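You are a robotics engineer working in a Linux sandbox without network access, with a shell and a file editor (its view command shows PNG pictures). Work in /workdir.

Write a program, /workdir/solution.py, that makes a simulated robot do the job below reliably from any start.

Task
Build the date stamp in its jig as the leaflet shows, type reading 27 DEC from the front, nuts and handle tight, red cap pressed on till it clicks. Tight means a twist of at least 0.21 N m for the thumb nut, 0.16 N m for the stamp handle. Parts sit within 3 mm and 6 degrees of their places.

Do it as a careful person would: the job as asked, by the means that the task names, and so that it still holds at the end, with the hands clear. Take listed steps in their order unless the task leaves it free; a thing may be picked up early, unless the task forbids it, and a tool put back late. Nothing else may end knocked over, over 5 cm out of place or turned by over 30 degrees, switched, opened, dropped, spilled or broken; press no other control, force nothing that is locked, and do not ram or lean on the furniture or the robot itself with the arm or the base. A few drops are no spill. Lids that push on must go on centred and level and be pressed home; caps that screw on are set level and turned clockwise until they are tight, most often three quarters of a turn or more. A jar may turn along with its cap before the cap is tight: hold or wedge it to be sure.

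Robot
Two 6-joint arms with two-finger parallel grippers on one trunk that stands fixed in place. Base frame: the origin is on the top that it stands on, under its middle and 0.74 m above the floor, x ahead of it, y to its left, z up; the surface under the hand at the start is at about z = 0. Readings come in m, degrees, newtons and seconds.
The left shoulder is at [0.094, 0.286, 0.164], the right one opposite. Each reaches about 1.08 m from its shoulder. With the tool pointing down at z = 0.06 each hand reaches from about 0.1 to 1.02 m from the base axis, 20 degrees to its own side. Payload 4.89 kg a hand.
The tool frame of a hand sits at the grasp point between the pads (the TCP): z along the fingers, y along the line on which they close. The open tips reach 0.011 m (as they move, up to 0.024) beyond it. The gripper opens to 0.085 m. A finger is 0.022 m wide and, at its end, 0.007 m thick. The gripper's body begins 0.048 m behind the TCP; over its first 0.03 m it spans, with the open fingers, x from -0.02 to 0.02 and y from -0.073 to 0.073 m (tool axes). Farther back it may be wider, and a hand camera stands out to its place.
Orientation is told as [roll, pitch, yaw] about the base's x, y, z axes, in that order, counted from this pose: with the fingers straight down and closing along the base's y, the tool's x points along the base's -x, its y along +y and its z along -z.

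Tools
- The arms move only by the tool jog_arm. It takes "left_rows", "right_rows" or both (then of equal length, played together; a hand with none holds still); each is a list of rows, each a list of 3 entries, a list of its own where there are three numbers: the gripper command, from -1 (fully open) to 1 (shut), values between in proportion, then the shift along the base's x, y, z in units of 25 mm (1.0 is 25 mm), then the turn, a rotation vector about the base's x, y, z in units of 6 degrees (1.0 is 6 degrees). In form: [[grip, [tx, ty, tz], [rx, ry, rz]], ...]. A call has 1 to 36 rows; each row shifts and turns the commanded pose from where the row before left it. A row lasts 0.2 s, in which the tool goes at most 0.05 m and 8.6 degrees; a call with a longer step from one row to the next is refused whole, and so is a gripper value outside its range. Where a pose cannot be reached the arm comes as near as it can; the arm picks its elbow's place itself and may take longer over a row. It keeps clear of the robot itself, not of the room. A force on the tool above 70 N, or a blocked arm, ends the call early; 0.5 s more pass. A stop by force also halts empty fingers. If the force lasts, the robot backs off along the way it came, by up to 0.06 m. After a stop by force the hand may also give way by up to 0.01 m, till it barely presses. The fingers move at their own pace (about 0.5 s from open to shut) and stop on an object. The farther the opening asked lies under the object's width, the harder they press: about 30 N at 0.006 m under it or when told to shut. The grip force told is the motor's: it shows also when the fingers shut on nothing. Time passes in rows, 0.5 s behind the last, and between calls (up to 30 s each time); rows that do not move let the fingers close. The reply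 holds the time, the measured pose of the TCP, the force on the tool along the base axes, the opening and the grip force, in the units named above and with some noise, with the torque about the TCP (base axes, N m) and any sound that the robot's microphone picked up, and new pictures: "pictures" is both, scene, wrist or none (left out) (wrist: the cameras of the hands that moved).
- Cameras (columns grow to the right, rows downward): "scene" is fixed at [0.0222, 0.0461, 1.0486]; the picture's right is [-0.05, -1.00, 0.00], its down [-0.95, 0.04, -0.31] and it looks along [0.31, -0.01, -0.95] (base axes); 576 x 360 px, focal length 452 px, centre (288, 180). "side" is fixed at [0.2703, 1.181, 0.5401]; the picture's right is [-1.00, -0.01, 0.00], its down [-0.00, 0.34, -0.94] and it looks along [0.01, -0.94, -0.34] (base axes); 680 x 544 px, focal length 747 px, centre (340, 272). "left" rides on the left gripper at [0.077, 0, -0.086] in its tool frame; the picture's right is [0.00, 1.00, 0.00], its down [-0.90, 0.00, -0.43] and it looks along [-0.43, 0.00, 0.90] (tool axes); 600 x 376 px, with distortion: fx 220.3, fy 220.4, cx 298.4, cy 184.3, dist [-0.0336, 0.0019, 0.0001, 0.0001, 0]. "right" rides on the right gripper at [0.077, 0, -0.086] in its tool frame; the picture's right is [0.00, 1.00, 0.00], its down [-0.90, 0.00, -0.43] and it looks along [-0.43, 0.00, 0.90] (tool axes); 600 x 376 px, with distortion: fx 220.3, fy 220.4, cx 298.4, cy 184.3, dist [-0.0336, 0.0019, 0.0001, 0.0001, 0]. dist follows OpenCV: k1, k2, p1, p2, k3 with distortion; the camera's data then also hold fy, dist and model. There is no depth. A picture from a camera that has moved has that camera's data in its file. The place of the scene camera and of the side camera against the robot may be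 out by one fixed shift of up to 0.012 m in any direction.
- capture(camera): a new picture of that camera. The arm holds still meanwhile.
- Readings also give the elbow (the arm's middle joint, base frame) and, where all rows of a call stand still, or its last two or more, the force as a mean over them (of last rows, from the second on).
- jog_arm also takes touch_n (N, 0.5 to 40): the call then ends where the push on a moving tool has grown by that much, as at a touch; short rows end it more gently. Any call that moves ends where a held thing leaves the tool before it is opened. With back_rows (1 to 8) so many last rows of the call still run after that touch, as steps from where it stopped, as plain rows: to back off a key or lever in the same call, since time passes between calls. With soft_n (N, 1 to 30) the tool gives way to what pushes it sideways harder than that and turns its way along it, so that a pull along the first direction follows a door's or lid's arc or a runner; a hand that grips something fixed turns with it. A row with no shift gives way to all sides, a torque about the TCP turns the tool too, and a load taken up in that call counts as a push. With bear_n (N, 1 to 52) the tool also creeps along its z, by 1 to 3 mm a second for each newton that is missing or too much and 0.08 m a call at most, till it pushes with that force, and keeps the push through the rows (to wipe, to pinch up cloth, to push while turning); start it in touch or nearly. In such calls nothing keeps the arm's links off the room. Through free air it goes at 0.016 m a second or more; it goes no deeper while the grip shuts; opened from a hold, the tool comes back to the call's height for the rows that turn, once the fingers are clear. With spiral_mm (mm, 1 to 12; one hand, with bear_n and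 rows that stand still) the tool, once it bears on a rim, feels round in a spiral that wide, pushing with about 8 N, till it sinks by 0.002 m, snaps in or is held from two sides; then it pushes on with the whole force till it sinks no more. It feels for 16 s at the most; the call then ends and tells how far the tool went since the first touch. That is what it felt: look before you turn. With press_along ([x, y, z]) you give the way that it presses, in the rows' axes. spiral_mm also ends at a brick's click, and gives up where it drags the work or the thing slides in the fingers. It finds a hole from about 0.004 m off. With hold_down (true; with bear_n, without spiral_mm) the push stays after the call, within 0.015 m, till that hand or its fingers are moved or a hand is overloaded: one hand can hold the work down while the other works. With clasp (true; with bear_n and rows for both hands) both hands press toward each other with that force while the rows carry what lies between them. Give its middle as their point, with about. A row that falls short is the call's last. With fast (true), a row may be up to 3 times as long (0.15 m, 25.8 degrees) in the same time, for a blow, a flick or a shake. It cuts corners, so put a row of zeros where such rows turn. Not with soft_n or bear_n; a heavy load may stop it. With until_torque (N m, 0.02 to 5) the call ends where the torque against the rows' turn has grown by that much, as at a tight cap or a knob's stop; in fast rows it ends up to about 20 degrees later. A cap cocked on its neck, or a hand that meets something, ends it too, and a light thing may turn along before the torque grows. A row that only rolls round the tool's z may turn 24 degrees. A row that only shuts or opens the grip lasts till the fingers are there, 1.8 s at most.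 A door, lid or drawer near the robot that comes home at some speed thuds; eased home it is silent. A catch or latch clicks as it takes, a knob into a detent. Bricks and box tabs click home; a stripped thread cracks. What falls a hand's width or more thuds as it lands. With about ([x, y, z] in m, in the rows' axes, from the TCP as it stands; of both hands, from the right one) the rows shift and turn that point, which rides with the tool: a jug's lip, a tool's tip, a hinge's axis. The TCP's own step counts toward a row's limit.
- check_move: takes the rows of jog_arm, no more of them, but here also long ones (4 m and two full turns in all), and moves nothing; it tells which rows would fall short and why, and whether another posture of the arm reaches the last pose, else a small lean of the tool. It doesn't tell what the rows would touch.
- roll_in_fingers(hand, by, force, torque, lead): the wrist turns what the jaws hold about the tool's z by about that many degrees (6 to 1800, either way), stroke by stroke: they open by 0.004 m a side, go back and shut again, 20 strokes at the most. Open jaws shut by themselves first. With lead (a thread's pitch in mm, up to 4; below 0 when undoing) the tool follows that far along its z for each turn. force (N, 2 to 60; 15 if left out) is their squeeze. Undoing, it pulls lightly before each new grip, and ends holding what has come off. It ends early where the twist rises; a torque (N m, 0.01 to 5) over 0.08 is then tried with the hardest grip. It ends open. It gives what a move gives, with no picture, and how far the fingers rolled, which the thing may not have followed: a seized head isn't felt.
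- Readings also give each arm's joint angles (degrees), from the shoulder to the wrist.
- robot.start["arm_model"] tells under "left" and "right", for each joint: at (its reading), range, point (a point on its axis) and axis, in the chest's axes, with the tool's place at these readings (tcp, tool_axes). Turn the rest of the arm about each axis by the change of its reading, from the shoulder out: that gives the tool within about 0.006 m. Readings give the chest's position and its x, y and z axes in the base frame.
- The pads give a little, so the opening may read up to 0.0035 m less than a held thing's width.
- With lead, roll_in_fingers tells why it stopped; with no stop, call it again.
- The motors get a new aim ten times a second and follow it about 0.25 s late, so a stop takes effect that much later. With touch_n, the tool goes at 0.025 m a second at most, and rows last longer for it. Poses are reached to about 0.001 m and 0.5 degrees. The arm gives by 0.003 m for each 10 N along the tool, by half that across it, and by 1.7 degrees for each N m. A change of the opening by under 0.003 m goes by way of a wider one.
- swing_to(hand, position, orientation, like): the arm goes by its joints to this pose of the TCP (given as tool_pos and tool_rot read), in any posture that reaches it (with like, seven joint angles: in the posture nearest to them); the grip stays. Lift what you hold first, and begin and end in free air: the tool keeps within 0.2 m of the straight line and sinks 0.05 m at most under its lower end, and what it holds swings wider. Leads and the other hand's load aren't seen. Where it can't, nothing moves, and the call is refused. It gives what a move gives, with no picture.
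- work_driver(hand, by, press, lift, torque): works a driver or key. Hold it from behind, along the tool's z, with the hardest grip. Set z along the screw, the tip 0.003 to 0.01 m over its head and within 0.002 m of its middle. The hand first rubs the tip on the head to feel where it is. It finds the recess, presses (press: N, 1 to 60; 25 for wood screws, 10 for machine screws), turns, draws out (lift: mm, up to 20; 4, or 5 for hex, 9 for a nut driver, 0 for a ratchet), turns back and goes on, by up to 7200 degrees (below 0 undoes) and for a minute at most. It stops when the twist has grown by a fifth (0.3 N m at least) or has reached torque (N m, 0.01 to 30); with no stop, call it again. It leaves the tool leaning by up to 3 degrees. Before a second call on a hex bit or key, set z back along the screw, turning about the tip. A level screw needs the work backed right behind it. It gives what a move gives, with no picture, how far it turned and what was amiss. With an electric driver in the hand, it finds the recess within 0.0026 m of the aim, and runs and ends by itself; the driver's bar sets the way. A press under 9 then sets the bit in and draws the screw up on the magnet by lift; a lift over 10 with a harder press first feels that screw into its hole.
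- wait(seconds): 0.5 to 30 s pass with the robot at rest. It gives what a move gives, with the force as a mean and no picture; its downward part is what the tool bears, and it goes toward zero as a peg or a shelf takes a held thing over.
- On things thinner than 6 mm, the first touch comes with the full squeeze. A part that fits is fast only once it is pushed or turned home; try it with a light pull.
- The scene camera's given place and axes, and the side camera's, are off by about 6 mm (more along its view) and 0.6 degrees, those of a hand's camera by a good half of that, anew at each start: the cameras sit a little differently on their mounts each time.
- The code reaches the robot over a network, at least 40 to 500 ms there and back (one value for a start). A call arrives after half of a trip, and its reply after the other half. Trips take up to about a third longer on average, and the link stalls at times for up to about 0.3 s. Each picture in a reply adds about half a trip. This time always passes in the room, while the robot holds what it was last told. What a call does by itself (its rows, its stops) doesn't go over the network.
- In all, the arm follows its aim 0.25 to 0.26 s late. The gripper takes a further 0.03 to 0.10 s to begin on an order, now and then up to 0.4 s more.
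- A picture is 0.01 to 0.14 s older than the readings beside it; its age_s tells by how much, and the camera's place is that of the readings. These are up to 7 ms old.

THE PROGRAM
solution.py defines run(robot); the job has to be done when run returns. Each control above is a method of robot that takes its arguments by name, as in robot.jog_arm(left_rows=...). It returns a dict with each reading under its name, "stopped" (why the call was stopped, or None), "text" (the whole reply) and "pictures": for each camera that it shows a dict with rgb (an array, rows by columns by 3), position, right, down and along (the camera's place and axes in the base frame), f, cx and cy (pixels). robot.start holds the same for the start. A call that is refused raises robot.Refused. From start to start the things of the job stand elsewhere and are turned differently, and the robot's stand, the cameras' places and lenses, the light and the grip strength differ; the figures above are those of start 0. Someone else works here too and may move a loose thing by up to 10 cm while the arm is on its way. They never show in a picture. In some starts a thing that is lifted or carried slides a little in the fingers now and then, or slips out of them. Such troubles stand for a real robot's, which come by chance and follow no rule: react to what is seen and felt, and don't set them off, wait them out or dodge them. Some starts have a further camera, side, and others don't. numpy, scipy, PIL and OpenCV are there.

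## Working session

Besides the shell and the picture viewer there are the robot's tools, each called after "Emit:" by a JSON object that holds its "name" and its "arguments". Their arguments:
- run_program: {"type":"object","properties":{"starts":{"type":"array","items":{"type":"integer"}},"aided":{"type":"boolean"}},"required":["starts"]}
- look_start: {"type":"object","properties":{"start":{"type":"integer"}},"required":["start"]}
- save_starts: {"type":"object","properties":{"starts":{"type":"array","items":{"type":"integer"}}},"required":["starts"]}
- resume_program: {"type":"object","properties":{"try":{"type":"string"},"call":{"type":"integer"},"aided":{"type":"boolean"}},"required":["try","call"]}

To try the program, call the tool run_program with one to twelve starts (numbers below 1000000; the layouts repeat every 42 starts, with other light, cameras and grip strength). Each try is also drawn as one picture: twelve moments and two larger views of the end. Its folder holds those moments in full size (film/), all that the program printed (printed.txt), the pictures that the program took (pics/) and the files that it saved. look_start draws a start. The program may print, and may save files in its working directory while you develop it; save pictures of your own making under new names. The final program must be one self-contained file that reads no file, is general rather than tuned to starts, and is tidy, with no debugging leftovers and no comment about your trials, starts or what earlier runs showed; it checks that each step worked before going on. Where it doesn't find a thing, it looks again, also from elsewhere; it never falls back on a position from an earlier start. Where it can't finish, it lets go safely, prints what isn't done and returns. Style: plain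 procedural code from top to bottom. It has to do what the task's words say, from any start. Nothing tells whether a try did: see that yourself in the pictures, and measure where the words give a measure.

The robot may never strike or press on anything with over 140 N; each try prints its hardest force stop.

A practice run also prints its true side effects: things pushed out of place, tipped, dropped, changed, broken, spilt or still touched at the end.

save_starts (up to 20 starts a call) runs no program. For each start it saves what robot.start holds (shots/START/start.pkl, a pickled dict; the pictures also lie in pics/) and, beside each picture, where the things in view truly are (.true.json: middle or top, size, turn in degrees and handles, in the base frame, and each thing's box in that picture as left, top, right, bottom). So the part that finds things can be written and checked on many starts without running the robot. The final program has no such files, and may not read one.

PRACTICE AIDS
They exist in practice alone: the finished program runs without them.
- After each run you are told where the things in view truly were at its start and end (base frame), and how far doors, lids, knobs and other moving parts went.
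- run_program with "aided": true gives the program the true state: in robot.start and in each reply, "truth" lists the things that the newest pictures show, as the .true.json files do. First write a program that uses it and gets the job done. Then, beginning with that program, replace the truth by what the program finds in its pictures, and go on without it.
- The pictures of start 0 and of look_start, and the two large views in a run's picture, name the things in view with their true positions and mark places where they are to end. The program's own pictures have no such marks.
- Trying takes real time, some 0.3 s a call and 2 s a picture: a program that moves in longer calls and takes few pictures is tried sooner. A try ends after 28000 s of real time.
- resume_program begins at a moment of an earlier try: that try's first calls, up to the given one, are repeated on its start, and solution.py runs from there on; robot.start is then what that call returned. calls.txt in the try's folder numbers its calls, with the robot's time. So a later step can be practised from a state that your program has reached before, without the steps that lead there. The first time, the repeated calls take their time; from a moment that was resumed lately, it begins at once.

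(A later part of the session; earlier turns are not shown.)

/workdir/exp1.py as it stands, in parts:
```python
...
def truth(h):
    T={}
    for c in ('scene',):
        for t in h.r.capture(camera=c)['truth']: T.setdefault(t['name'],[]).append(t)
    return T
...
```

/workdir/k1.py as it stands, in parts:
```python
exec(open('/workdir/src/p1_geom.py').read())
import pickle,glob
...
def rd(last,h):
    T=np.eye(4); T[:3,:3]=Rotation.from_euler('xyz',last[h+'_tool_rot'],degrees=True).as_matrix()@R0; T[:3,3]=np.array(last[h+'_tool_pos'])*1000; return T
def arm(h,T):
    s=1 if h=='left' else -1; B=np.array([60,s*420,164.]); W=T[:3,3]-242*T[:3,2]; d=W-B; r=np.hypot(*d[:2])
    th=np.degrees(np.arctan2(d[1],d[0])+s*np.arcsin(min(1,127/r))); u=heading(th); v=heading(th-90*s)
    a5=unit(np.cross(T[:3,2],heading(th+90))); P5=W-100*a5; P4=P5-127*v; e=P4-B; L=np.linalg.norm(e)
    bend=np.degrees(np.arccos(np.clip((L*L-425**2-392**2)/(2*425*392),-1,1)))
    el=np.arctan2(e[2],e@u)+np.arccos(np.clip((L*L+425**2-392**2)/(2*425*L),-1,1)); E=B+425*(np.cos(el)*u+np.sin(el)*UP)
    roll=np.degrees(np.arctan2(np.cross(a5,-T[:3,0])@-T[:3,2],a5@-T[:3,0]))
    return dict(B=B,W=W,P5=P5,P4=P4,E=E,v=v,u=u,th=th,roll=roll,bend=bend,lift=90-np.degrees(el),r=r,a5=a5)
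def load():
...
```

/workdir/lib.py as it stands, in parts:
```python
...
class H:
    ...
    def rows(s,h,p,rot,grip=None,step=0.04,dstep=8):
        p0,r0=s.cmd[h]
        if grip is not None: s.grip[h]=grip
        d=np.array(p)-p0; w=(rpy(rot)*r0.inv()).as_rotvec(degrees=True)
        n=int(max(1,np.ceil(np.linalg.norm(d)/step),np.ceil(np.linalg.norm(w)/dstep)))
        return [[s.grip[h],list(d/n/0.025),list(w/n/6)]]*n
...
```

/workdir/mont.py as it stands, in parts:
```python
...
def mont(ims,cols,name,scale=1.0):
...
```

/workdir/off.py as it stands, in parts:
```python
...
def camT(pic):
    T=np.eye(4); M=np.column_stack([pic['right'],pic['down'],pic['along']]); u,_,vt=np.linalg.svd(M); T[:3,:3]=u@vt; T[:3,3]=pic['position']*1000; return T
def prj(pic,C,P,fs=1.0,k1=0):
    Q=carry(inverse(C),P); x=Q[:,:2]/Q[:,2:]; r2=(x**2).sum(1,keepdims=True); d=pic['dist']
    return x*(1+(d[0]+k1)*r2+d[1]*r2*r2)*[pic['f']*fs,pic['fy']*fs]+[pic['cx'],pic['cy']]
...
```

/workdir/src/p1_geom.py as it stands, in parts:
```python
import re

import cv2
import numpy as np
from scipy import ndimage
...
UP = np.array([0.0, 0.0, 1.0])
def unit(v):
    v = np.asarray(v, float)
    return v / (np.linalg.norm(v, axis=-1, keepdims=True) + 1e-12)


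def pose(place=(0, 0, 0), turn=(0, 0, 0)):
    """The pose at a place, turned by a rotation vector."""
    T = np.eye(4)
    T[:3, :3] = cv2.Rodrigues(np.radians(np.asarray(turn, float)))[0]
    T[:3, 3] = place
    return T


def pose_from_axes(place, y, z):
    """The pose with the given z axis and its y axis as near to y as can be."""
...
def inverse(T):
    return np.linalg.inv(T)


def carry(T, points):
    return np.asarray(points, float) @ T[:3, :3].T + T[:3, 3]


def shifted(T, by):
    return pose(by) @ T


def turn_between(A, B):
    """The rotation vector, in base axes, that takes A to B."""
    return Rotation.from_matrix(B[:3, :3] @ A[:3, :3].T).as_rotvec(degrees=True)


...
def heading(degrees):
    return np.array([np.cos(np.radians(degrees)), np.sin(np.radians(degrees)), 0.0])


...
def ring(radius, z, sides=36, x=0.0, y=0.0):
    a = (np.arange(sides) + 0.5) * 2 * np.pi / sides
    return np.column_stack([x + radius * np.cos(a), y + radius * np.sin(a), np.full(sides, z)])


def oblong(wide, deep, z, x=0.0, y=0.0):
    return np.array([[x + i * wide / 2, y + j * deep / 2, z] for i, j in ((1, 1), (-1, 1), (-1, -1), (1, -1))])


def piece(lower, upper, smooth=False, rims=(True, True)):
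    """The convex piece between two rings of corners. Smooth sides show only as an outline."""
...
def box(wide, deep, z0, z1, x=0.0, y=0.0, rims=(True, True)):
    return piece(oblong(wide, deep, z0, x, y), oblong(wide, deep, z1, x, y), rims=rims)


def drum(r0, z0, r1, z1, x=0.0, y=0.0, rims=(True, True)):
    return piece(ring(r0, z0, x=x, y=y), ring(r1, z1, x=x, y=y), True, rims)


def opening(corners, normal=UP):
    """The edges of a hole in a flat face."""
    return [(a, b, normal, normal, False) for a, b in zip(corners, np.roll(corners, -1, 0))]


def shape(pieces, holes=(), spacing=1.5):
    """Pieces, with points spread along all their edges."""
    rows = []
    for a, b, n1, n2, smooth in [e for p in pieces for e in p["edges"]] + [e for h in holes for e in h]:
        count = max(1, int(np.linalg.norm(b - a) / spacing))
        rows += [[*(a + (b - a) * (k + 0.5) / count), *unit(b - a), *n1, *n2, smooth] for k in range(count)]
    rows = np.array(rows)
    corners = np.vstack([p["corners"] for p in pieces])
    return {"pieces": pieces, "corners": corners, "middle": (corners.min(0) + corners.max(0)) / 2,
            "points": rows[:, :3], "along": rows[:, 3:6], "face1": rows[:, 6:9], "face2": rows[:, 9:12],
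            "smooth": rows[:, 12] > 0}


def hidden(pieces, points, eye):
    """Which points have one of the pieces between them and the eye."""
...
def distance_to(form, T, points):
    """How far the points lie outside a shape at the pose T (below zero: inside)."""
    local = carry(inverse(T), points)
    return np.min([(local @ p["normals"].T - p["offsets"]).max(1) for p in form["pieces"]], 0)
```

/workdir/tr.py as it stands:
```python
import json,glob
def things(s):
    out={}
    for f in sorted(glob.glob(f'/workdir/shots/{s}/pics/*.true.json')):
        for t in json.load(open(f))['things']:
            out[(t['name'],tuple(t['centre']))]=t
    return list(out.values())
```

```bash
cd /workdir; cat > k2.py <<'EOF'
from off import *
from k1 import rd
S=load('012_start35'); G=[s for s in S if s['tag']=='gripper']; out=[]
for s in G:
    T=rd(s['state'],'left'); pic=s['pic']; C=camT(pic); e=carry(inverse(T),C[:3,3]); print(e.round(),s['state']['left_gripper_width'])
    ax=0 if abs(e[0])>abs(e[1]) else 1
    A,Zz=np.meshgrid(np.arange(-110,110,0.5),np.arange(-200,40,0.5)); P=np.zeros((A.size,3)); P[:,1-ax]=A.ravel(); P[:,2]=Zz.ravel(); P[:,ax]=np.sign(e[ax])*(8 if ax==0 else 0)
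    uv=prj(pic,C,carry(T,P)).reshape(*A.shape,2).astype(np.float32); im=np.clip(cv2.remap(pic['rgb'],uv[...,0],uv[...,1],cv2.INTER_CUBIC)*1.6,0,255).astype(np.uint8)
    for a in range(-100,101,20): cv2.line(im,((a+110)*2,0),((a+110)*2,480),(0,200,255),1); cv2.putText(im,str(a),((a+110)*2+1,470),0,0.35,(255,255,0))
    for z in range(-200,41,20): cv2.line(im,(0,(z+200)*2),(440,(z+200)*2),(0,200,255),1); cv2.putText(im,str(z),(0,(z+200)*2),0,0.35,(255,255,0))
    out.append(im)
mont(out,4,'a.png')
EOF
python3 k2.py
```

```text
[274.   0. -75.] 0.0853
[   1. -275.  -74.] 0.0428
[   1. -275.  -74.] 0.0852
[   1. -275.  -74.] 0.0211
```

View /workdir/v/a.png

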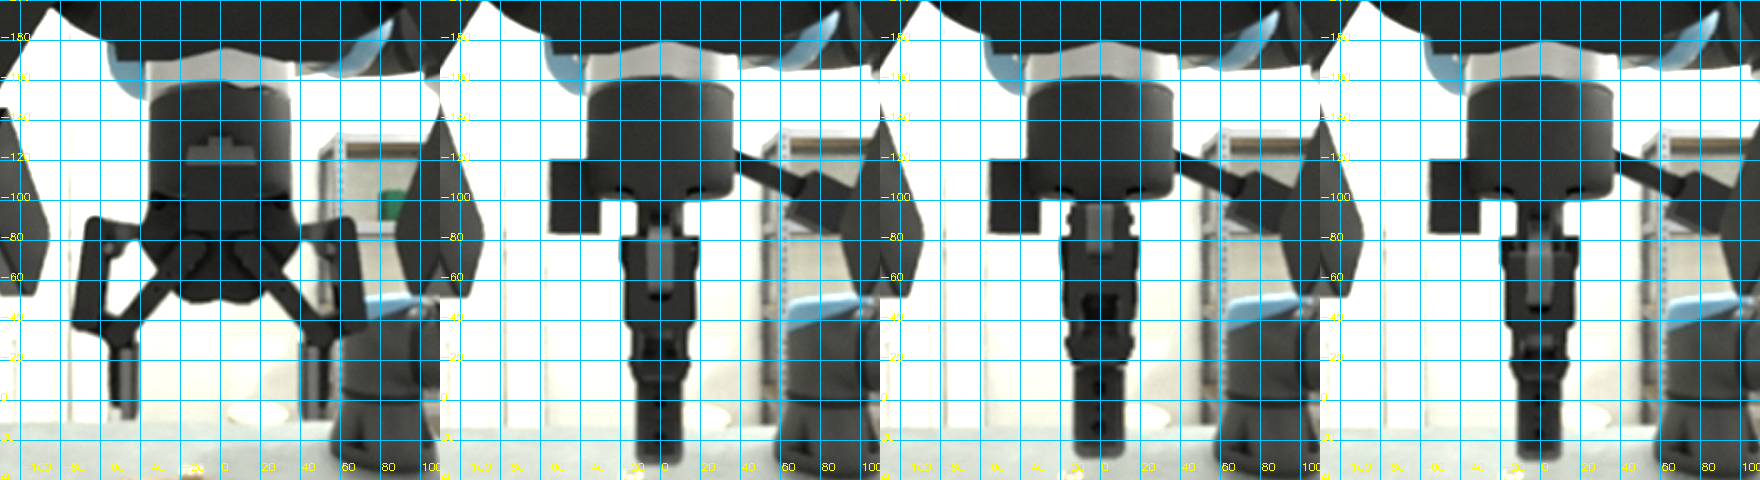

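```bash
cd /workdir; cat > k3.py <<'EOF'
from k1 import *
def reach(w): return np.sqrt(57**2-(w/2-6.4)**2)-32.9
def skin(x0,x1,y0,y1,z0,z1,step):
    ax=[np.linspace(a,b,int(np.ceil((b-a)/step))+1) for a,b in((x0,x1),(y0,y1),(z0,z1))]
    P=np.stack(np.meshgrid(*ax),-1).reshape(-1,3); return P[((P==[x0,y0,z0])|(P==[x1,y1,z1])).any(1)]
w=42.5;t=reach(w)
cl=dict(fing=np.vstack([skin(-11,11,-w/2-13,w/2+13,t-40,t,12),skin(-19,19,-w/2-31,w/2+31,-92,t-42,20)]),body=np.vstack([ring(38,z,8) for z in range(-100,-243,-35)]+[skin(-57,-30,-20,20,-120,-83,40)]),cam=skin(62,100,-20,20,-118,-75,40))
D,last=load()
def seg(p,a,b):
    t=np.clip((p-a)@(b-a)/((b-a)@(b-a)),0,1); return np.linalg.norm(p-a-t[:,None]*(b-a),axis=1).min()
names=None;F=[];Y=[];G=[]
allc=np.vstack(list(cl.values()))
for k,(h,P,i,why) in enumerate(D):
    for j,T in enumerate(P):
        if i is not None and j>i: break
        if j==i and 'body' not in why: break
        a=arm(h,T); S=a['B']+138*a['v']; E2=a['E']+138*a['v']; p=carry(T,allc); wr=np.vstack([np.linspace(a['W'],a['P5'],4),np.linspace(a['P5'],a['P4'],4)])
        f=dict(bend=180-a['bend'],base=seg(p,a['B']*[1,1,0],a['B']),sh=seg(p,a['B'],S),sh2=seg(p,S,S+50*a['v']),up=seg(p,S,E2),fore=seg(p,a['E'],a['P4']),mast=seg(p,np.zeros(3),UP*1000),mastw=seg(wr,np.zeros(3),UP*1000))
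        F.append(list(f.values())); Y.append(j==i); G.append(k); names=list(f)
F=np.array(F);Y=np.array(Y)
print(names); print('min over free',F[~Y].min(0).round(0)); print('1%',np.percentile(F[~Y],0.3,axis=0).round(0))
th=np.percentile(F[~Y],0.1,axis=0)
E=F[Y]-th; print(np.sort(E.min(1)).round(0))
for e,f in zip(E,F[Y]):
    if e.min()>6: print(f.round(0))
EOF
python3 k3.py; python3 -c "
from tr import *
import numpy as np
for s in range(42):
    T=things(s); J=[t for t in T if 'jig' in t['name']]
    P=[t for t in T if any(k in t['name'] for k in('block','nut','handle','plate'))]
    print(s,[round(x*1000) for x in J[0]['centre'][:2]] if J else None,'ymin',min(round(t['centre'][1]*1000) for t in P),'xmin',min(round(t['centre'][0]*1000) for t in P),end=' | ')
"
```

```text
['bend', 'base', 'sh', 'sh2', 'up', 'fore', 'mast', 'mastw']
min over free [22. 71. 63. 56. 72. 23. 11. 28.]
1% [22. 96. 78. 76. 82. 33. 42. 59.]
[-32. -24. -24. -23. -19. -18. -16. -16. -15. -14. -12. -12. -12. -12.
 -11. -11.  -8.  -8.  -7.  -7.  -7.  -7.  -6.  -6.  -6.  -6.  -6.  -6.
  -5.  -5.  -5.  -4.  -3.  -3.  -3.  -3.  -2.  -2.  -2.  -1.  -1.  -1.
  -1.  -1.  -1.  -1.  -1.  -1.  -1.  -1.  -1.  -0.   0.   0.   0.   1.
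   1.   1.   1.   2.   2.   2.   3.   3.   3.   3.   4.   4.   5.   5.
   5.   6.   7.   7.   7.   8.   8.   8.   8.   9.  10.  10.  10.  11.
  12.  16.]
[ 33. 172.  85.  78.  85. 126. 411. 476.]
[ 34. 118.  85.  93.  93. 124. 445. 443.]
[ 35. 133.  82.  75.  82. 126. 424. 492.]
[ 30. 119.  94.  97.  97. 125. 228. 296.]
[ 29. 124.  96.  97.  97. 126. 417. 423.]
[ 41. 140.  86.  81.  86. 124. 381. 519.]
[ 34.  95.  96.  88.  96. 126. 435. 627.]
[ 33.  94. 115. 115. 115. 118. 417. 507.]
[ 33. 123.  83.  85.  85. 124. 425. 441.]
[ 39. 130.  89.  91.  91. 124. 400. 585.]
[ 30. 108.  84.  92.  92. 123. 382. 372.]
[ 36. 145.  86.  85.  86. 126. 213. 321.]
[ 30. 113.  89.  94.  94. 127. 431. 423.]
[ 40. 131.  85.  85.  85. 124. 326. 442.]
0 None ymin -413 xmin 234 | 1 None ymin -414 xmin 209 | 2 None ymin -352 xmin 126 | 3 None ymin -323 xmin 210 | 4 [210, 45] ymin -330 xmin 104 | 5 [260, -5] ymin -397 xmin 96 | 6 None ymin -429 xmin 158 | 7 [310, 45] ymin -448 xmin 228 | 8 None ymin -323 xmin 257 | 9 [360, 45] ymin -339 xmin 279 | 10 [310, -5] ymin -420 xmin 201 | 11 None ymin -469 xmin 201 | 12 None ymin -373 xmin 213 | 13 None ymin -506 xmin 265 | 14 [310, 45] ymin -376 xmin 180 | 15 None ymin -323 xmin 260 | 16 None ymin -417 xmin 236 | 17 [310, -5] ymin -373 xmin 156 | 18 None ymin -370 xmin 242 | 19 None ymin -365 xmin 252 | 20 [260, -5] ymin -434 xmin 230 | 21 None ymin -437 xmin 248 | 22 None ymin -469 xmin 155 | 23 None ymin -440 xmin 145 | 24 None ymin -423 xmin 133 | 25 None ymin -429 xmin 205 | 26 [360, 45] ymin -323 xmin 270 | 27 [260, -55] ymin -492 xmin 128 | 28 None ymin -460 xmin 161 | 29 None ymin -458 xmin 202 | 30 None ymin -447 xmin 210 | 31 [310, -5] ymin -475 xmin 188 | 32 None ymin -423 xmin 221 | 33 None ymin -349 xmin 102 | 34 None ymin -564 xmin 176 |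 35 None ymin -461 xmin 269 | 36 [310, 45] ymin -402 xmin 161 | 37 [210, 45] ymin -323 xmin 108 | 38 None ymin -364 xmin 178 | 39 None ymin -449 xmin 201 | 40 None ymin -394 xmin 166 | 41 None ymin -423 xmin 171 | 
```

```bash
cd /workdir; python3 - <<'EOF'
import re
s=open('src/p1_geom.py').read()
s=s.replace('''    corners = np.vstack([p["corners"] for p in pieces])
    return {"pieces": pieces, "corners": corners, "middle": (corners.min(0) + corners.max(0)) / 2,
            "points": rows[:, :3], "along": rows[:, 3:6], "face1": rows[:, 6:9], "face2": rows[:, 9:12],
            "smooth": rows[:, 12] > 0}
''','''    corners = np.vstack([p["corners"] for p in pieces])
    middle = (corners.min(0) + corners.max(0)) / 2
    return {"pieces": pieces, "corners": corners, "middle": middle,
            "radius": np.linalg.norm(corners - middle, axis=1).max(),
            "points": rows[:, :3], "along": rows[:, 3:6], "face1": rows[:, 6:9], "face2": rows[:, 9:12],
            "smooth": rows[:, 12] > 0}
''')
s=s.replace('import re\n\n','')
open('src/p1_geom.py','w').write(s)
for f in('k1.py',): t=open(f).read(); open(f,'w').write('import re\n'+t)
EOF
cat > src/p2_things.py <<'EOF'


# ---------------------------------------------------------------------------
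# The things of the job. Each has its origin under its middle, with z up; for
# the stamp's parts x is the way that the type reads and y points to the back.
# ---------------------------------------------------------------------------

TYPE = {"2": -53.0, "7": -29.0, "D": 5.0, "E": 29.0, "C": 53.0}    # the pockets along the frame
POSTS = (-82.0, 82.0)
FRAME_TOP, BLOCK_SEAT, PLATE_SEAT, SCREW_SEAT, CAP_SEAT = 34.0, 14.0, 54.0, 62.0, 129.0

SHAPES = {
    "block": shape([box(14, 18, 0, 20, rims=(True, False)), box(20, 24, 20, 40)], spacing=1.2),
    "plate": shape([box(190, 28, 0, 8), drum(3, 8, 3, 21, rims=(False, True), sides=12)],
                   [opening(ring(3.5, 8, 12, x=x)) for x in POSTS], spacing=2.5),
    "nut": shape([drum(7.3, 0, 7.3, 5, rims=(True, False)), drum(13.8, 5, 13.8, 15)],
                 [opening(ring(3.1, 15, 12))]),
    "handle": shape([drum(10.7, 0, 10.7, 14.5), drum(9.6, 14.5, 9.6, 34, rims=(False, False)),
                     drum(10, 34, 17, 45, rims=(False, False)), drum(17, 45, 17, 65),
                     drum(5, 65, 5, 73, rims=(False, True), sides=16)]),
    "cap": shape([drum(16, 0, 16, 13.5, rims=(True, False)), drum(16, 13.5, 14.5, 15, rims=(False, True))]),
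    "jig": shape([box(240, 84, 0, 28)], spacing=4),
    "frame": shape([box(190, 44, 28, FRAME_TOP, rims=(False, True))]
                   + [drum(3, FRAME_TOP, 3, 76, x=x, rims=(False, False), sides=12) for x in POSTS], spacing=2.5),
    "case": shape([box(160, 110, 0, 26)], spacing=4),
    "board": shape([box(230, 120, 0, 8)], spacing=4),
    "leaflet": shape([piece(oblong(420, 193, 0), oblong(420, 4, 265))], spacing=12),
}
PARTS = ("block", "plate", "nut", "handle", "cap")


def thing(kind, T, form=None):
    return {"kind": kind, "pose": T, "shape": form or SHAPES[kind], "sign": None, "fitted": False}


def middle_of(item):
    return carry(item["pose"], item["shape"]["middle"])


def all_of(job, kind):
    return [item for item in job["things"] if item["kind"] == kind]


def others(job, *these):
    return [item for item in job["things"] if not any(item is one for one in these)]


def gaps(things, points, limit=90.0):
    """How far each point is from the table and from the nearest thing, up to a limit."""
    gap = np.minimum(points[:, 2], limit)
    for item in things:
        near = np.linalg.norm(points - middle_of(item), axis=1) < item["shape"]["radius"] + limit
        if near.any():
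            gap[near] = np.minimum(gap[near], distance_to(item["shape"], item["pose"], points[near]))
    return gap
EOF
python3 - <<'EOF'
s=open('/workdir/src/p1_geom.py').read()
s=s.replace('''def drum(r0, z0, r1, z1, x=0.0, y=0.0, rims=(True, True)):
    return piece(ring(r0, z0, x=x, y=y), ring(r1, z1, x=x, y=y), True, rims)''','''def drum(r0, z0, r1, z1, x=0.0, y=0.0, rims=(True, True), sides=36):
    return piece(ring(r0, z0, sides, x, y), ring(r1, z1, sides, x, y), True, rims)''')
s=s.replace('import cv2\n','from functools import lru_cache\n\nimport cv2\n',1)
open('/workdir/src/p1_geom.py','w').write(s)
EOF
cat > src/p3_arms.py <<'EOF'


# ---------------------------------------------------------------------------
# The arms: what they reach, what they would touch, and how they are moved.
# ---------------------------------------------------------------------------

SIDES = {"left": 1, "right": -1}
DOWN = np.diag([-1.0, 1.0, -1.0, 1.0])    # the tool with its fingers straight down
IDLE_WIDTH = 46.0
FREE_AIR = 12.0                           # the room kept round hand and load on the way


class Stuck(Exception):
    """The job cannot go on."""


def tool_at(place, yaw=0.0, pitch=0.0):
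    return pose(place, UP * yaw) @ pose(turn=(0, pitch, 0)) @ DOWN


def parking(hand):
    return tool_at((390, 400 * SIDES[hand], 330))


def tool(job, hand):
    """The measured pose of a hand's tool."""
    turn = Rotation.from_euler("xyz", job["reading"][hand + "_tool_rot"], degrees=True)
    return pose(1000 * np.array(job["reading"][hand + "_tool_pos"]), turn.as_rotvec(degrees=True)) @ DOWN


def jaw_width(job, hand):
    return 1000 * job["reading"][hand + "_gripper_width"]


def tip_reach(width):
    """How far the finger tips stand beyond the tool's origin."""
    return np.sqrt(57 ** 2 - (width / 2 - 6.4) ** 2) - 32.9


def finger_boxes(width):
    """Boxes round pads, knuckles and palm in the tool frame, each as two opposite corners."""
    half, tip = width / 2, tip_reach(width)
    boxes = [((-20, -38, -100), (20, 38, -48))]
    for side in (-1, 1):
        boxes += [((-11, side * half, tip - 10), (11, side * (half + 8.5), tip)),
                  ((-11, side * half, tip - 42), (11, side * (half + 13), tip - 10)),
                  ((-15, side * half, tip - 56), (15, side * (half + 31), tip - 42)),
                  ((-19, side * 10, -92), (19, side * max(half + 31, 62), tip - 56))]
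    return [np.sort(corners, 0) for corners in boxes]


def skin(low, high, step):
    """Points all over the faces of a box."""
    ticks = [np.linspace(a, b, int(np.ceil((b - a) / step)) + 1) for a, b in zip(low, high)]
    points = np.stack(np.meshgrid(*ticks), -1).reshape(-1, 3)
    return points[((points == low) | (points == high)).any(1)]


@lru_cache
def hand_cloud(width):
    """Points all over the hand in the tool frame, and the extra room that each needs."""
    clouds = [(skin(low, high, 5.6), 0.0) if high[0] < 12 else (skin(low, high, 14), 4.0)
              for low, high in finger_boxes(width)]
    clouds += [(ring(38, z, 12), 8.0) for z in range(-100, -243, -20)]
    clouds += [(skin((-57, -20, -120), (-30, 20, -83), 20), 8.0), (skin((62, -20, -118), (100, 20, -75), 20), 8.0)]
    return np.vstack([points for points, _ in clouds]), np.concatenate([[extra] * len(p) for p, extra in clouds])


def wrist(job, hand, place, z):
    """The wrist's centre, the heading of the arm's plane and the last axis but one."""
    centre = place - 242 * z
    x, y, _ = centre - job["shoulder"][hand]
    pan = np.degrees(np.arctan2(y, x) + SIDES[hand] * np.arcsin(127 / max(np.hypot(x, y), 127)))
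    return centre, pan, unit(np.cross(z, heading(pan + 90)))


def posture(job, hand, T):
    """Where the links are with the tool at T, how far the elbow is bent and the wrist is rolled."""
    shoulder = job["shoulder"][hand]
    centre, pan, axis = wrist(job, hand, T[:3, 3], T[:3, 2])
    ahead, inward = heading(pan), heading(pan - 90 * SIDES[hand])
    bend_point = centre - 100 * axis
    forearm_end = bend_point - 127 * inward
    span = np.linalg.norm(forearm_end - shoulder)
    rise = np.arctan2(forearm_end[2] - shoulder[2], (forearm_end - shoulder) @ ahead)
    rise += np.arccos(np.clip((span ** 2 + 425 ** 2 - 392 ** 2) / (2 * 425 * span), -1, 1))
    elbow = shoulder + 425 * (np.cos(rise) * ahead + np.sin(rise) * UP)
    return {"pan": pan, "offset": np.hypot(*(centre - shoulder)[:2]),
            "bend": np.degrees(np.arccos(np.clip((span ** 2 - 425 ** 2 - 392 ** 2) / (2 * 425 * 392), -1, 1))),
            "roll": np.degrees(np.arctan2(np.cross(axis, T[:3, 0]) @ T[:3, 2], -axis @ T[:3, 0])),
            "chain": np.array([shoulder * (1, 1, 0), shoulder, shoulder + 138 * inward, elbow + 138 * inward,
                               elbow, forearm_end, bend_point, centre])}


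def distance_to_link(points, a, b):
    share = np.clip((points - a) @ (b - a) / ((b - a) @ (b - a)), 0, 1)
    return np.linalg.norm(points - a - share[:, None] * (b - a), axis=1).min()


def in_reach(job, hand, T):
    """Whether the arm can hold the tool at T without meeting the robot or the wall."""
    arm = posture(job, hand, T)
    chain = arm["chain"]
    if arm["offset"] < 140 or abs(arm["pan"]) > 150 or not 15 < arm["bend"] < 156 or abs(arm["roll"]) > 168:
        return False
    points = carry(T, hand_cloud(IDLE_WIDTH)[0][::5])
    if min(points[:, 1].min() - 20, chain[2:, 1].min() - 80) < job["wall"]:
        return False
    mast = (np.zeros(3), 1000 * UP)
    other_base = (chain[0] * (1, -1, 1), chain[1] * (1, -1, 1))
    return (distance_to_link(chain[4:], *mast) > 115 and distance_to_link(points, *mast) > 80
            and distance_to_link(points, *other_base) > 110
            and all(distance_to_link(points, chain[k], chain[k + 1]) > least
                    for k, least in ((0, 102), (1, 92), (2, 92), (4, 55))))


def room(job, hand, poses, width, things, load=None):
    """The least room round hand, arm and load at any of the poses; below zero where out of reach."""
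    if not all(in_reach(job, hand, T) for T in poses):
        return -np.inf
    cloud, extra = hand_cloud(round(width))
    if load is not None:
        cloud, extra = np.vstack([cloud, load]), np.concatenate([extra, np.zeros(len(load))])
    least = np.inf
    for T in poses:
        chain = posture(job, hand, T)["chain"]
        links = np.linspace(chain[4:-1], chain[5:], 5).reshape(-1, 3)
        points = np.vstack([carry(T, cloud), links]) + 2 * UP
        least = min(least, (gaps(things, points) - np.concatenate([extra, np.full(len(links), 62)])).min())
    return least


def line(A, B, step=40.0):
    """Poses on the straight way from A to B."""
    shift, turn = B[:3, 3] - A[:3, 3], turn_between(A, B)
    count = int(max(1, np.ceil(np.linalg.norm(shift) / step), np.ceil(np.linalg.norm(turn) / 8)))
    return [pose(A[:3, 3] + shift * s, turn * s) @ shifted(A, -A[:3, 3]) for s in np.arange(1, count + 1) / count]


def sweep(job, hand, A, B):
    """Poses from A to B on which the wrist rolls evenly, and so keeps within its range."""
    rolls = [posture(job, hand, T)["roll"] for T in (A, B)]
    for count in range(len(line(A, B)), 90):
        poses = []
        for s in np.arange(1, count + 1) / count:
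            place, z = (1 - s) * A[:3, 3] + s * B[:3, 3], unit((1 - s) * A[:3, 2] + s * B[:3, 2])
            ahead = carry(pose(turn=-z * ((1 - s) * rolls[0] + s * rolls[1])), wrist(job, hand, place, z)[2])
            poses.append(pose_from_axes(place, np.cross(ahead, z), z))
        if all(np.linalg.norm(turn_between(P, Q)) < 8.4 for P, Q in zip([A] + poses, poses)):
            return poses
    return line(A, B)


def rows_for(job, hand, poses):
    grip = float(np.clip(1 - job["width"][hand] / 42.5, -1, 1))
    return [[grip, ((B[:3, 3] - A[:3, 3]) / 25).tolist(), (turn_between(A, B) / 6).tolist()]
            for A, B in zip([job["aim"][hand]] + poses, poses)]


def move(job, hand, poses, **options):
    """Leads the tool through the poses. Tells whether it got to the last."""
    for first in range(0, len(poses), 36):
        batch = poses[first:first + 36]
        job["reading"] = job["robot"].jog_arm(**{hand + "_rows": rows_for(job, hand, batch)}, **options)
        job["aim"][hand] = batch[-1]
        if job["reading"]["stopped"] or "out of reach" in job["reading"]["text"]:
            job["aim"][hand] = tool(job, hand)
            return False
    return True


def move_by(job, hand, shift, step=20.0, **options):
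    return move(job, hand, line(job["aim"][hand], shifted(job["aim"][hand], shift), step), **options)


def set_jaws(job, hand, width):
    job["width"][hand] = width
    move(job, hand, [job["aim"][hand]])


def lifted(T, height):
    return shifted(T, UP * max(0.0, height - T[2, 3]))


def detours(job, hand, start, goal):
    """Lists of corners that may lead to the goal, the plainest first."""
    if np.linalg.norm(goal[:2, 3] - start[:2, 3]) < 150:
        yield [goal]
    for height in (115, 150, 200, 260, 320):
        yield [lifted(start, height), lifted(goal, height), goal]
    chance = np.random.default_rng(0)
    for _ in range(120):
        ends = []
        for T in (start, goal):
            outward = unit((T[:3, 3] - job["shoulder"][hand]) * (1, 1, 0)) + (0.5, 0, 0)
            ends.append(shifted(T, UP * chance.uniform(10, 160) + outward * chance.uniform(0, 70)))
        place = (ends[0][:3, 3] + ends[1][:3, 3]) / 2 + chance.uniform((0, -80, 0), (160, 80, 120))
        via = lifted(tool_at(place, chance.uniform(-90, 90)), 130)
        yield [ends[0], via, ends[1], goal] if chance.random() < 0.6 else [ends[0], ends[1], goal]


def allowed(job, hand, poses):
    """Asks the robot whether it can follow the poses."""
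    some = poses[::-1][::-(-len(poses) // 36)][::-1]
    try:
        return "fall short" not in job["robot"].check_move(**{hand + "_rows": rows_for(job, hand, some)})["text"]
    except job["robot"].Refused:
        return False


def route_to(job, hand, goal, beyond=()):
    """Poses that lead through free air to the goal, from where the arm can go on beyond; or None."""
    start, held = job["aim"][hand], job["held"][hand]
    things = others(job, held)
    load = None if held is None else carry(held["in_hand"], held["shape"]["points"][::3])
    width = jaw_width(job, hand)
    at_start, at_goal = (room(job, hand, [T], width, things, load) for T in (start, goal))
    if at_goal < FREE_AIR / 2:
        return None
    refusals = 0
    for corners in detours(job, hand, start, goal):
        route = []
        for A, B in zip([start] + corners, corners):
            if np.allclose(A, B):
                continue
            leg = sweep(job, hand, A, B)
            needed = min(FREE_AIR, at_goal - 1 if B is goal else np.inf, at_start - 1 if not route else np.inf)
            between = [P for Q, R in zip([A] + leg, leg) for P in line(Q, R, 20)]
            if room(job, hand, between, width, things, load) < needed:
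                break
            route += leg + [B]
        else:
            if allowed(job, hand, route + [goal] + list(beyond)):
                return route or [goal]
            refusals += 1
            if refusals == 4:
                break
    return None


def travel(job, hand, goal, beyond=()):
    """Takes a hand to the goal, with the other one out of its way. Tells whether it got there."""
    for idle in SIDES:
        if idle != hand and np.linalg.norm(job["aim"][idle][:3, 3] - parking(idle)[:3, 3]) > 10:
            park(job, idle)
    route = route_to(job, hand, goal, beyond)
    return route is not None and move(job, hand, route)


def park(job, hand):
    for _ in range(3):
        route = route_to(job, hand, parking(hand))
        if route is not None and move(job, hand, route):
            return
        move_by(job, hand, 30 * UP)
    raise Stuck(f"the {hand} arm finds no way back")


def clear_the_view(job):
    """Takes both hands from where they start up and out to their parking places."""
    for hand in SIDES:
        job["width"][hand] = IDLE_WIDTH
    for goal in (lambda hand: lifted(job["aim"][hand], 330), parking):
        ways = {hand: line(job["aim"][hand], goal(hand)) for hand in SIDES}
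        count = max(len(way) for way in ways.values())
        job["reading"] = job["robot"].jog_arm(**{
            hand + "_rows": rows_for(job, hand, way + way[-1:] * (count - len(way))) for hand, way in ways.items()})
        job["aim"] = {hand: tool(job, hand) for hand in SIDES}


def new_job(robot):
    job = {"robot": robot, "reading": robot.start, "things": [], "wall": -np.inf, "width": {},
           "held": dict.fromkeys(SIDES), "mount": {hand: np.eye(4) for hand in SIDES}, "white": {}}
    job["aim"] = {hand: tool(job, hand) for hand in SIDES}
    job["shoulder"] = {hand: 1000 * np.add(robot.start["chest position"], robot.start["arm_model"][hand]["point"][0])
                       for hand in SIDES}
    return job
EOF
cat > dev.py <<'EOF'
# loads the source parts into one namespace for offline work
import glob as _g
for _f in sorted(_g.glob('/workdir/src/p*.py')): exec(compile(open(_f).read(),_f,'exec'))
import pickle, time
from mont import mont
EOF
python3 - <<'EOF'
exec(open('/workdir/dev.py').read())
import types
st=pickle.load(open('/workdir/shots/0/start.pkl','rb')); print([k for k in st])
job=new_job(types.SimpleNamespace(start=st)); print(job['shoulder'])
for h in SIDES:
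    print({k:np.round(v,1) for k,v in posture(job,h,tool(job,h)).items() if k!='chain'},st[h+'_joint angles'], in_reach(job,h,parking(h)), posture(job,h,parking(h))['chain'].round())
print(len(hand_cloud(46)[0]))
t=time.time(); P=sweep(job,'left',parking('left'),tool_at((300,100,150),-200)); print(len(P),np.abs(P[-1]-tool_at((300,100,150),-200)).max(),time.time()-t)
t=time.time(); print(room(job,'left',P,46,[thing('jig',pose((300,45,0)))]*20),time.time()-t)
EOF
```

```text
['stopped', 'text', 't', 'left_tool_pos', 'left_tool_rot', 'left_contact_force', 'left_ft_torque', 'left_gripper_width', 'left_grasp_force', 'left_joint angles', 'left_elbow', 'right_tool_pos', 'right_tool_rot', 'right_contact_force', 'right_ft_torque', 'right_gripper_width', 'right_grasp_force', 'right_joint angles', 'right_elbow', 'chest position', 'chest axes', 'pictures', 'arm_model']
{'left': array([ 60.1, 420. , 164.1]), 'right': array([  60.1, -420. ,  164.1])}
{'pan': np.float64(13.3), 'offset': np.float64(442.7), 'bend': np.float64(108.9), 'roll': np.float64(-13.3)} [-14.2, -8.6, 0.0, 109.1, 100.6, 90.0, -14.2] True [[  60.  420.    0.]
 [  60.  420.  164.]
 [ 105.  290.  164.]
 [ -70.  229.  546.]
 [-116.  359.  546.]
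 [ 254.  487.  572.]
 [ 296.  367.  572.]
 [ 390.  400.  572.]]
{'pan': np.float64(24.0), 'offset': np.float64(614.3), 'bend': np.float64(78.3), 'roll': np.float64(-24.0)} [23.3, 14.8, 0.0, 78.5, 93.3, 90.0, 23.3] True [[  60. -420.    0.]
 [  60. -420.  164.]
 [ 105. -290.  164.]
 [ -70. -229.  546.]
 [-116. -359.  546.]
 [ 254. -487.  572.]
 [ 296. -367.  572.]
 [ 390. -400.  572.]]
826
25 3.3967273438406664e-12 0.01590895652770996
28.0 0.02729487419128418
```

```bash
cd /workdir; sed -i 's/np.arcsin(127 \/ max(np.hypot(x, y), 127))/np.arcsin(134 \/ max(np.hypot(x, y), 134))/; s/bend_point - 127 \* inward/bend_point - 134 * inward/; s/arm\["offset"\] < 140/arm["offset"] < 145/' src/p3_arms.py
cat > gather.py <<'EOF'
exec(open('/workdir/dev.py').read())
SURVEY=[((390,400,330),0),((340,400,262),25),((340,210,262),25),((330,20,262),25),((370,130,295),0),((435,260,315),25)]
def run(robot):
    job=new_job(robot); out=[]; truth={}
    clear_the_view(job)
    for hand,s in SIDES.items():
        for (x,y,z),pitch in SURVEY:
            ok=travel(job,hand,tool_at((x,s*y,z),0,pitch))
            if not ok: print('no way',hand,x,y,z)
            r=robot.capture(camera=hand); pic=r['pictures'][hand]
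            pic['rgb']=cv2.imencode('.png',pic['rgb'])[1]
            out.append(dict(hand=hand,pic=pic,width=jaw_width(job,hand)))
            for t in r['truth']['things'] if isinstance(r['truth'],dict) else r['truth']: truth[(t['name'],tuple(t['centre']))]=t
    pickle.dump((out,list(truth.values())),open('survey.pkl','wb'))
EOF
cp gather.py solution.py
```

```text
(no output)
```

Emit:
{"name": "run_program", "arguments": {"starts": [0,1], "aided": true}}

```text
start 0: the program crashed; ended at 0 s after 0 calls; force stops 0; side effects: none; picture: runs/013_start0/film.png
truly, at the start (base frame, m): type block letter c middle [0.296, 0.345, 0.026], turned -93.0 degrees; type block seven middle [0.431, 0.27, 0.02], turned 138.0 degrees; type block letter e middle [0.29, 0.231, 0.026], turned -93.0 degrees; type block two middle [0.234, 0.059, 0.02], turned 138.0 degrees; type block letter d middle [0.352, 0.266, 0.026], turned -93.0 degrees; stamp top plate middle [0.4, -0.268, 0.02], turned 112.0 degrees; thumb nut middle [0.283, -0.116, 0.012], turned -118.0 degrees; thumb nut middle [0.28, -0.209, 0.016], turned -92.0 degrees; stamp handle middle [0.286, -0.32, 0.045], turned -42.0 degrees; red handle cap middle [0.292, -0.413, 0.008], turned -31.0 degrees; date stamp leaflet middle [0.565, -0.192, 0.133], turned -89.0 degrees; type block letter n middle [0.354, 0.304, 0.026], turned -93.0 degrees; green staff t-shirt middle [0.557, 0.193, 0.044]; type block five middle [0.35, 0.228, 0.026], turned -93.0 degrees; type case middle [0.323, 0.287, 0.013], turned -93.0 degrees; type block one middle [0.292, 0.269, 0.026], turned -93.0 degrees
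truly, at the end (base frame, m): type block letter c middle [0.296, 0.345, 0.026], turned -93.0 degrees; type block seven middle [0.431, 0.27, 0.02], turned 138.0 degrees; type block letter e middle [0.29, 0.231, 0.026], turned -93.0 degrees; type block two middle [0.234, 0.059, 0.02], turned 138.0 degrees; type block letter d middle [0.352, 0.266, 0.026], turned -93.0 degrees; stamp top plate middle [0.4, -0.268, 0.02], turned 112.0 degrees; thumb nut middle [0.283, -0.116, 0.012], turned -118.0 degrees; thumb nut middle [0.28, -0.209, 0.016], turned -92.0 degrees; stamp handle middle [0.286, -0.32, 0.045], turned -42.0 degrees; red handle cap middle [0.292, -0.413, 0.008], turned -31.0 degrees; date stamp leaflet middle [0.565, -0.192, 0.133], turned -89.0 degrees; type block letter n middle [0.354, 0.304, 0.026], turned -93.0 degrees; green staff t-shirt middle [0.557, 0.193, 0.044]; type block five middle [0.35, 0.228, 0.026], turned -93.0 degrees; type case middle [0.323, 0.287, 0.013], turned -93.0 degrees; type block one middle [0.292, 0.269, 0.026], turned -93.0 degrees
Traceback (most recent call last):
  File "solution.py", line 1, in <module>
    exec(open('/workdir/dev.py').read())
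    ~~~~^^^^^^^^^^^^^^^^^^^^^^^^^^^^^^^^
  File "<string>", line 5, in <module>
ModuleNotFoundError: No module named 'mont'

start 1: the program crashed; ended at 0 s after 0 calls; force stops 0; side effects: none; picture: runs/013_start1/film.png
truly, at the start (base frame, m): type block letter c middle [0.296, 0.344, 0.026], turned -88.0 degrees; type block seven middle [0.209, 0.185, 0.02], turned -9.0 degrees; type block letter e middle [0.3, 0.23, 0.026], turned -88.0 degrees; type block two middle [0.364, 0.385, 0.02], turned -77.0 degrees; type block letter d middle [0.359, 0.27, 0.026], turned -88.0 degrees; stamp top plate middle [0.405, -0.057, 0.011], turned -81.0 degrees; thumb nut middle [0.267, -0.118, 0.016], turned -30.0 degrees; thumb nut middle [0.278, -0.201, 0.016], turned -90.0 degrees; stamp handle middle [0.278, -0.261, 0.045], turned -90.0 degrees; red handle cap middle [0.234, -0.414, 0.008], turned -63.0 degrees; date stamp leaflet middle [0.582, -0.268, 0.133], turned -96.0 degrees; type block letter n middle [0.357, 0.308, 0.026], turned -88.0 degrees; green staff t-shirt middle [0.557, 0.193, 0.044]; type case middle [0.328, 0.288, 0.013], turned -88.0 degrees; type block five middle [0.36, 0.232, 0.026], turned -88.0 degrees; type block one middle [0.299, 0.268, 0.026], turned -88.0 degrees
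truly, at the end (base frame, m): type block letter c middle [0.296, 0.344, 0.026], turned -88.0 degrees; type block seven middle [0.209, 0.185, 0.02], turned -9.0 degrees; type block letter e middle [0.3, 0.23, 0.026], turned -88.0 degrees; type block two middle [0.364, 0.385, 0.02], turned -77.0 degrees; type block letter d middle [0.359, 0.27, 0.026], turned -88.0 degrees; stamp top plate middle [0.405, -0.057, 0.011], turned -81.0 degrees; thumb nut middle [0.267, -0.118, 0.016], turned -30.0 degrees; thumb nut middle [0.278, -0.201, 0.016], turned -90.0 degrees; stamp handle middle [0.278, -0.261, 0.045], turned -90.0 degrees; red handle cap middle [0.234, -0.414, 0.008], turned -63.0 degrees; date stamp leaflet middle [0.582, -0.268, 0.133], turned -96.0 degrees; type block letter n middle [0.357, 0.308, 0.026], turned -88.0 degrees; green staff t-shirt middle [0.557, 0.193, 0.044]; type case middle [0.328, 0.288, 0.013], turned -88.0 degrees; type block five middle [0.36, 0.232, 0.026], turned -88.0 degrees; type block one middle [0.299, 0.268, 0.026], turned -88.0 degrees
Traceback (most recent call last):
  File "solution.py", line 1, in <module>
    exec(open('/workdir/dev.py').read())
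    ~~~~^^^^^^^^^^^^^^^^^^^^^^^^^^^^^^^^
  File "<string>", line 5, in <module>
ModuleNotFoundError: No module named 'mont'
```

```bash
cd /workdir; sed -i '1a import sys; sys.path.insert(0,"/workdir")' dev.py; cat dev.py
```

```text
# loads the source parts into one namespace for offline work
import sys; sys.path.insert(0,"/workdir")
import glob as _g
for _f in sorted(_g.glob('/workdir/src/p*.py')): exec(compile(open(_f).read(),_f,'exec'))
import pickle, time
from mont import mont
```

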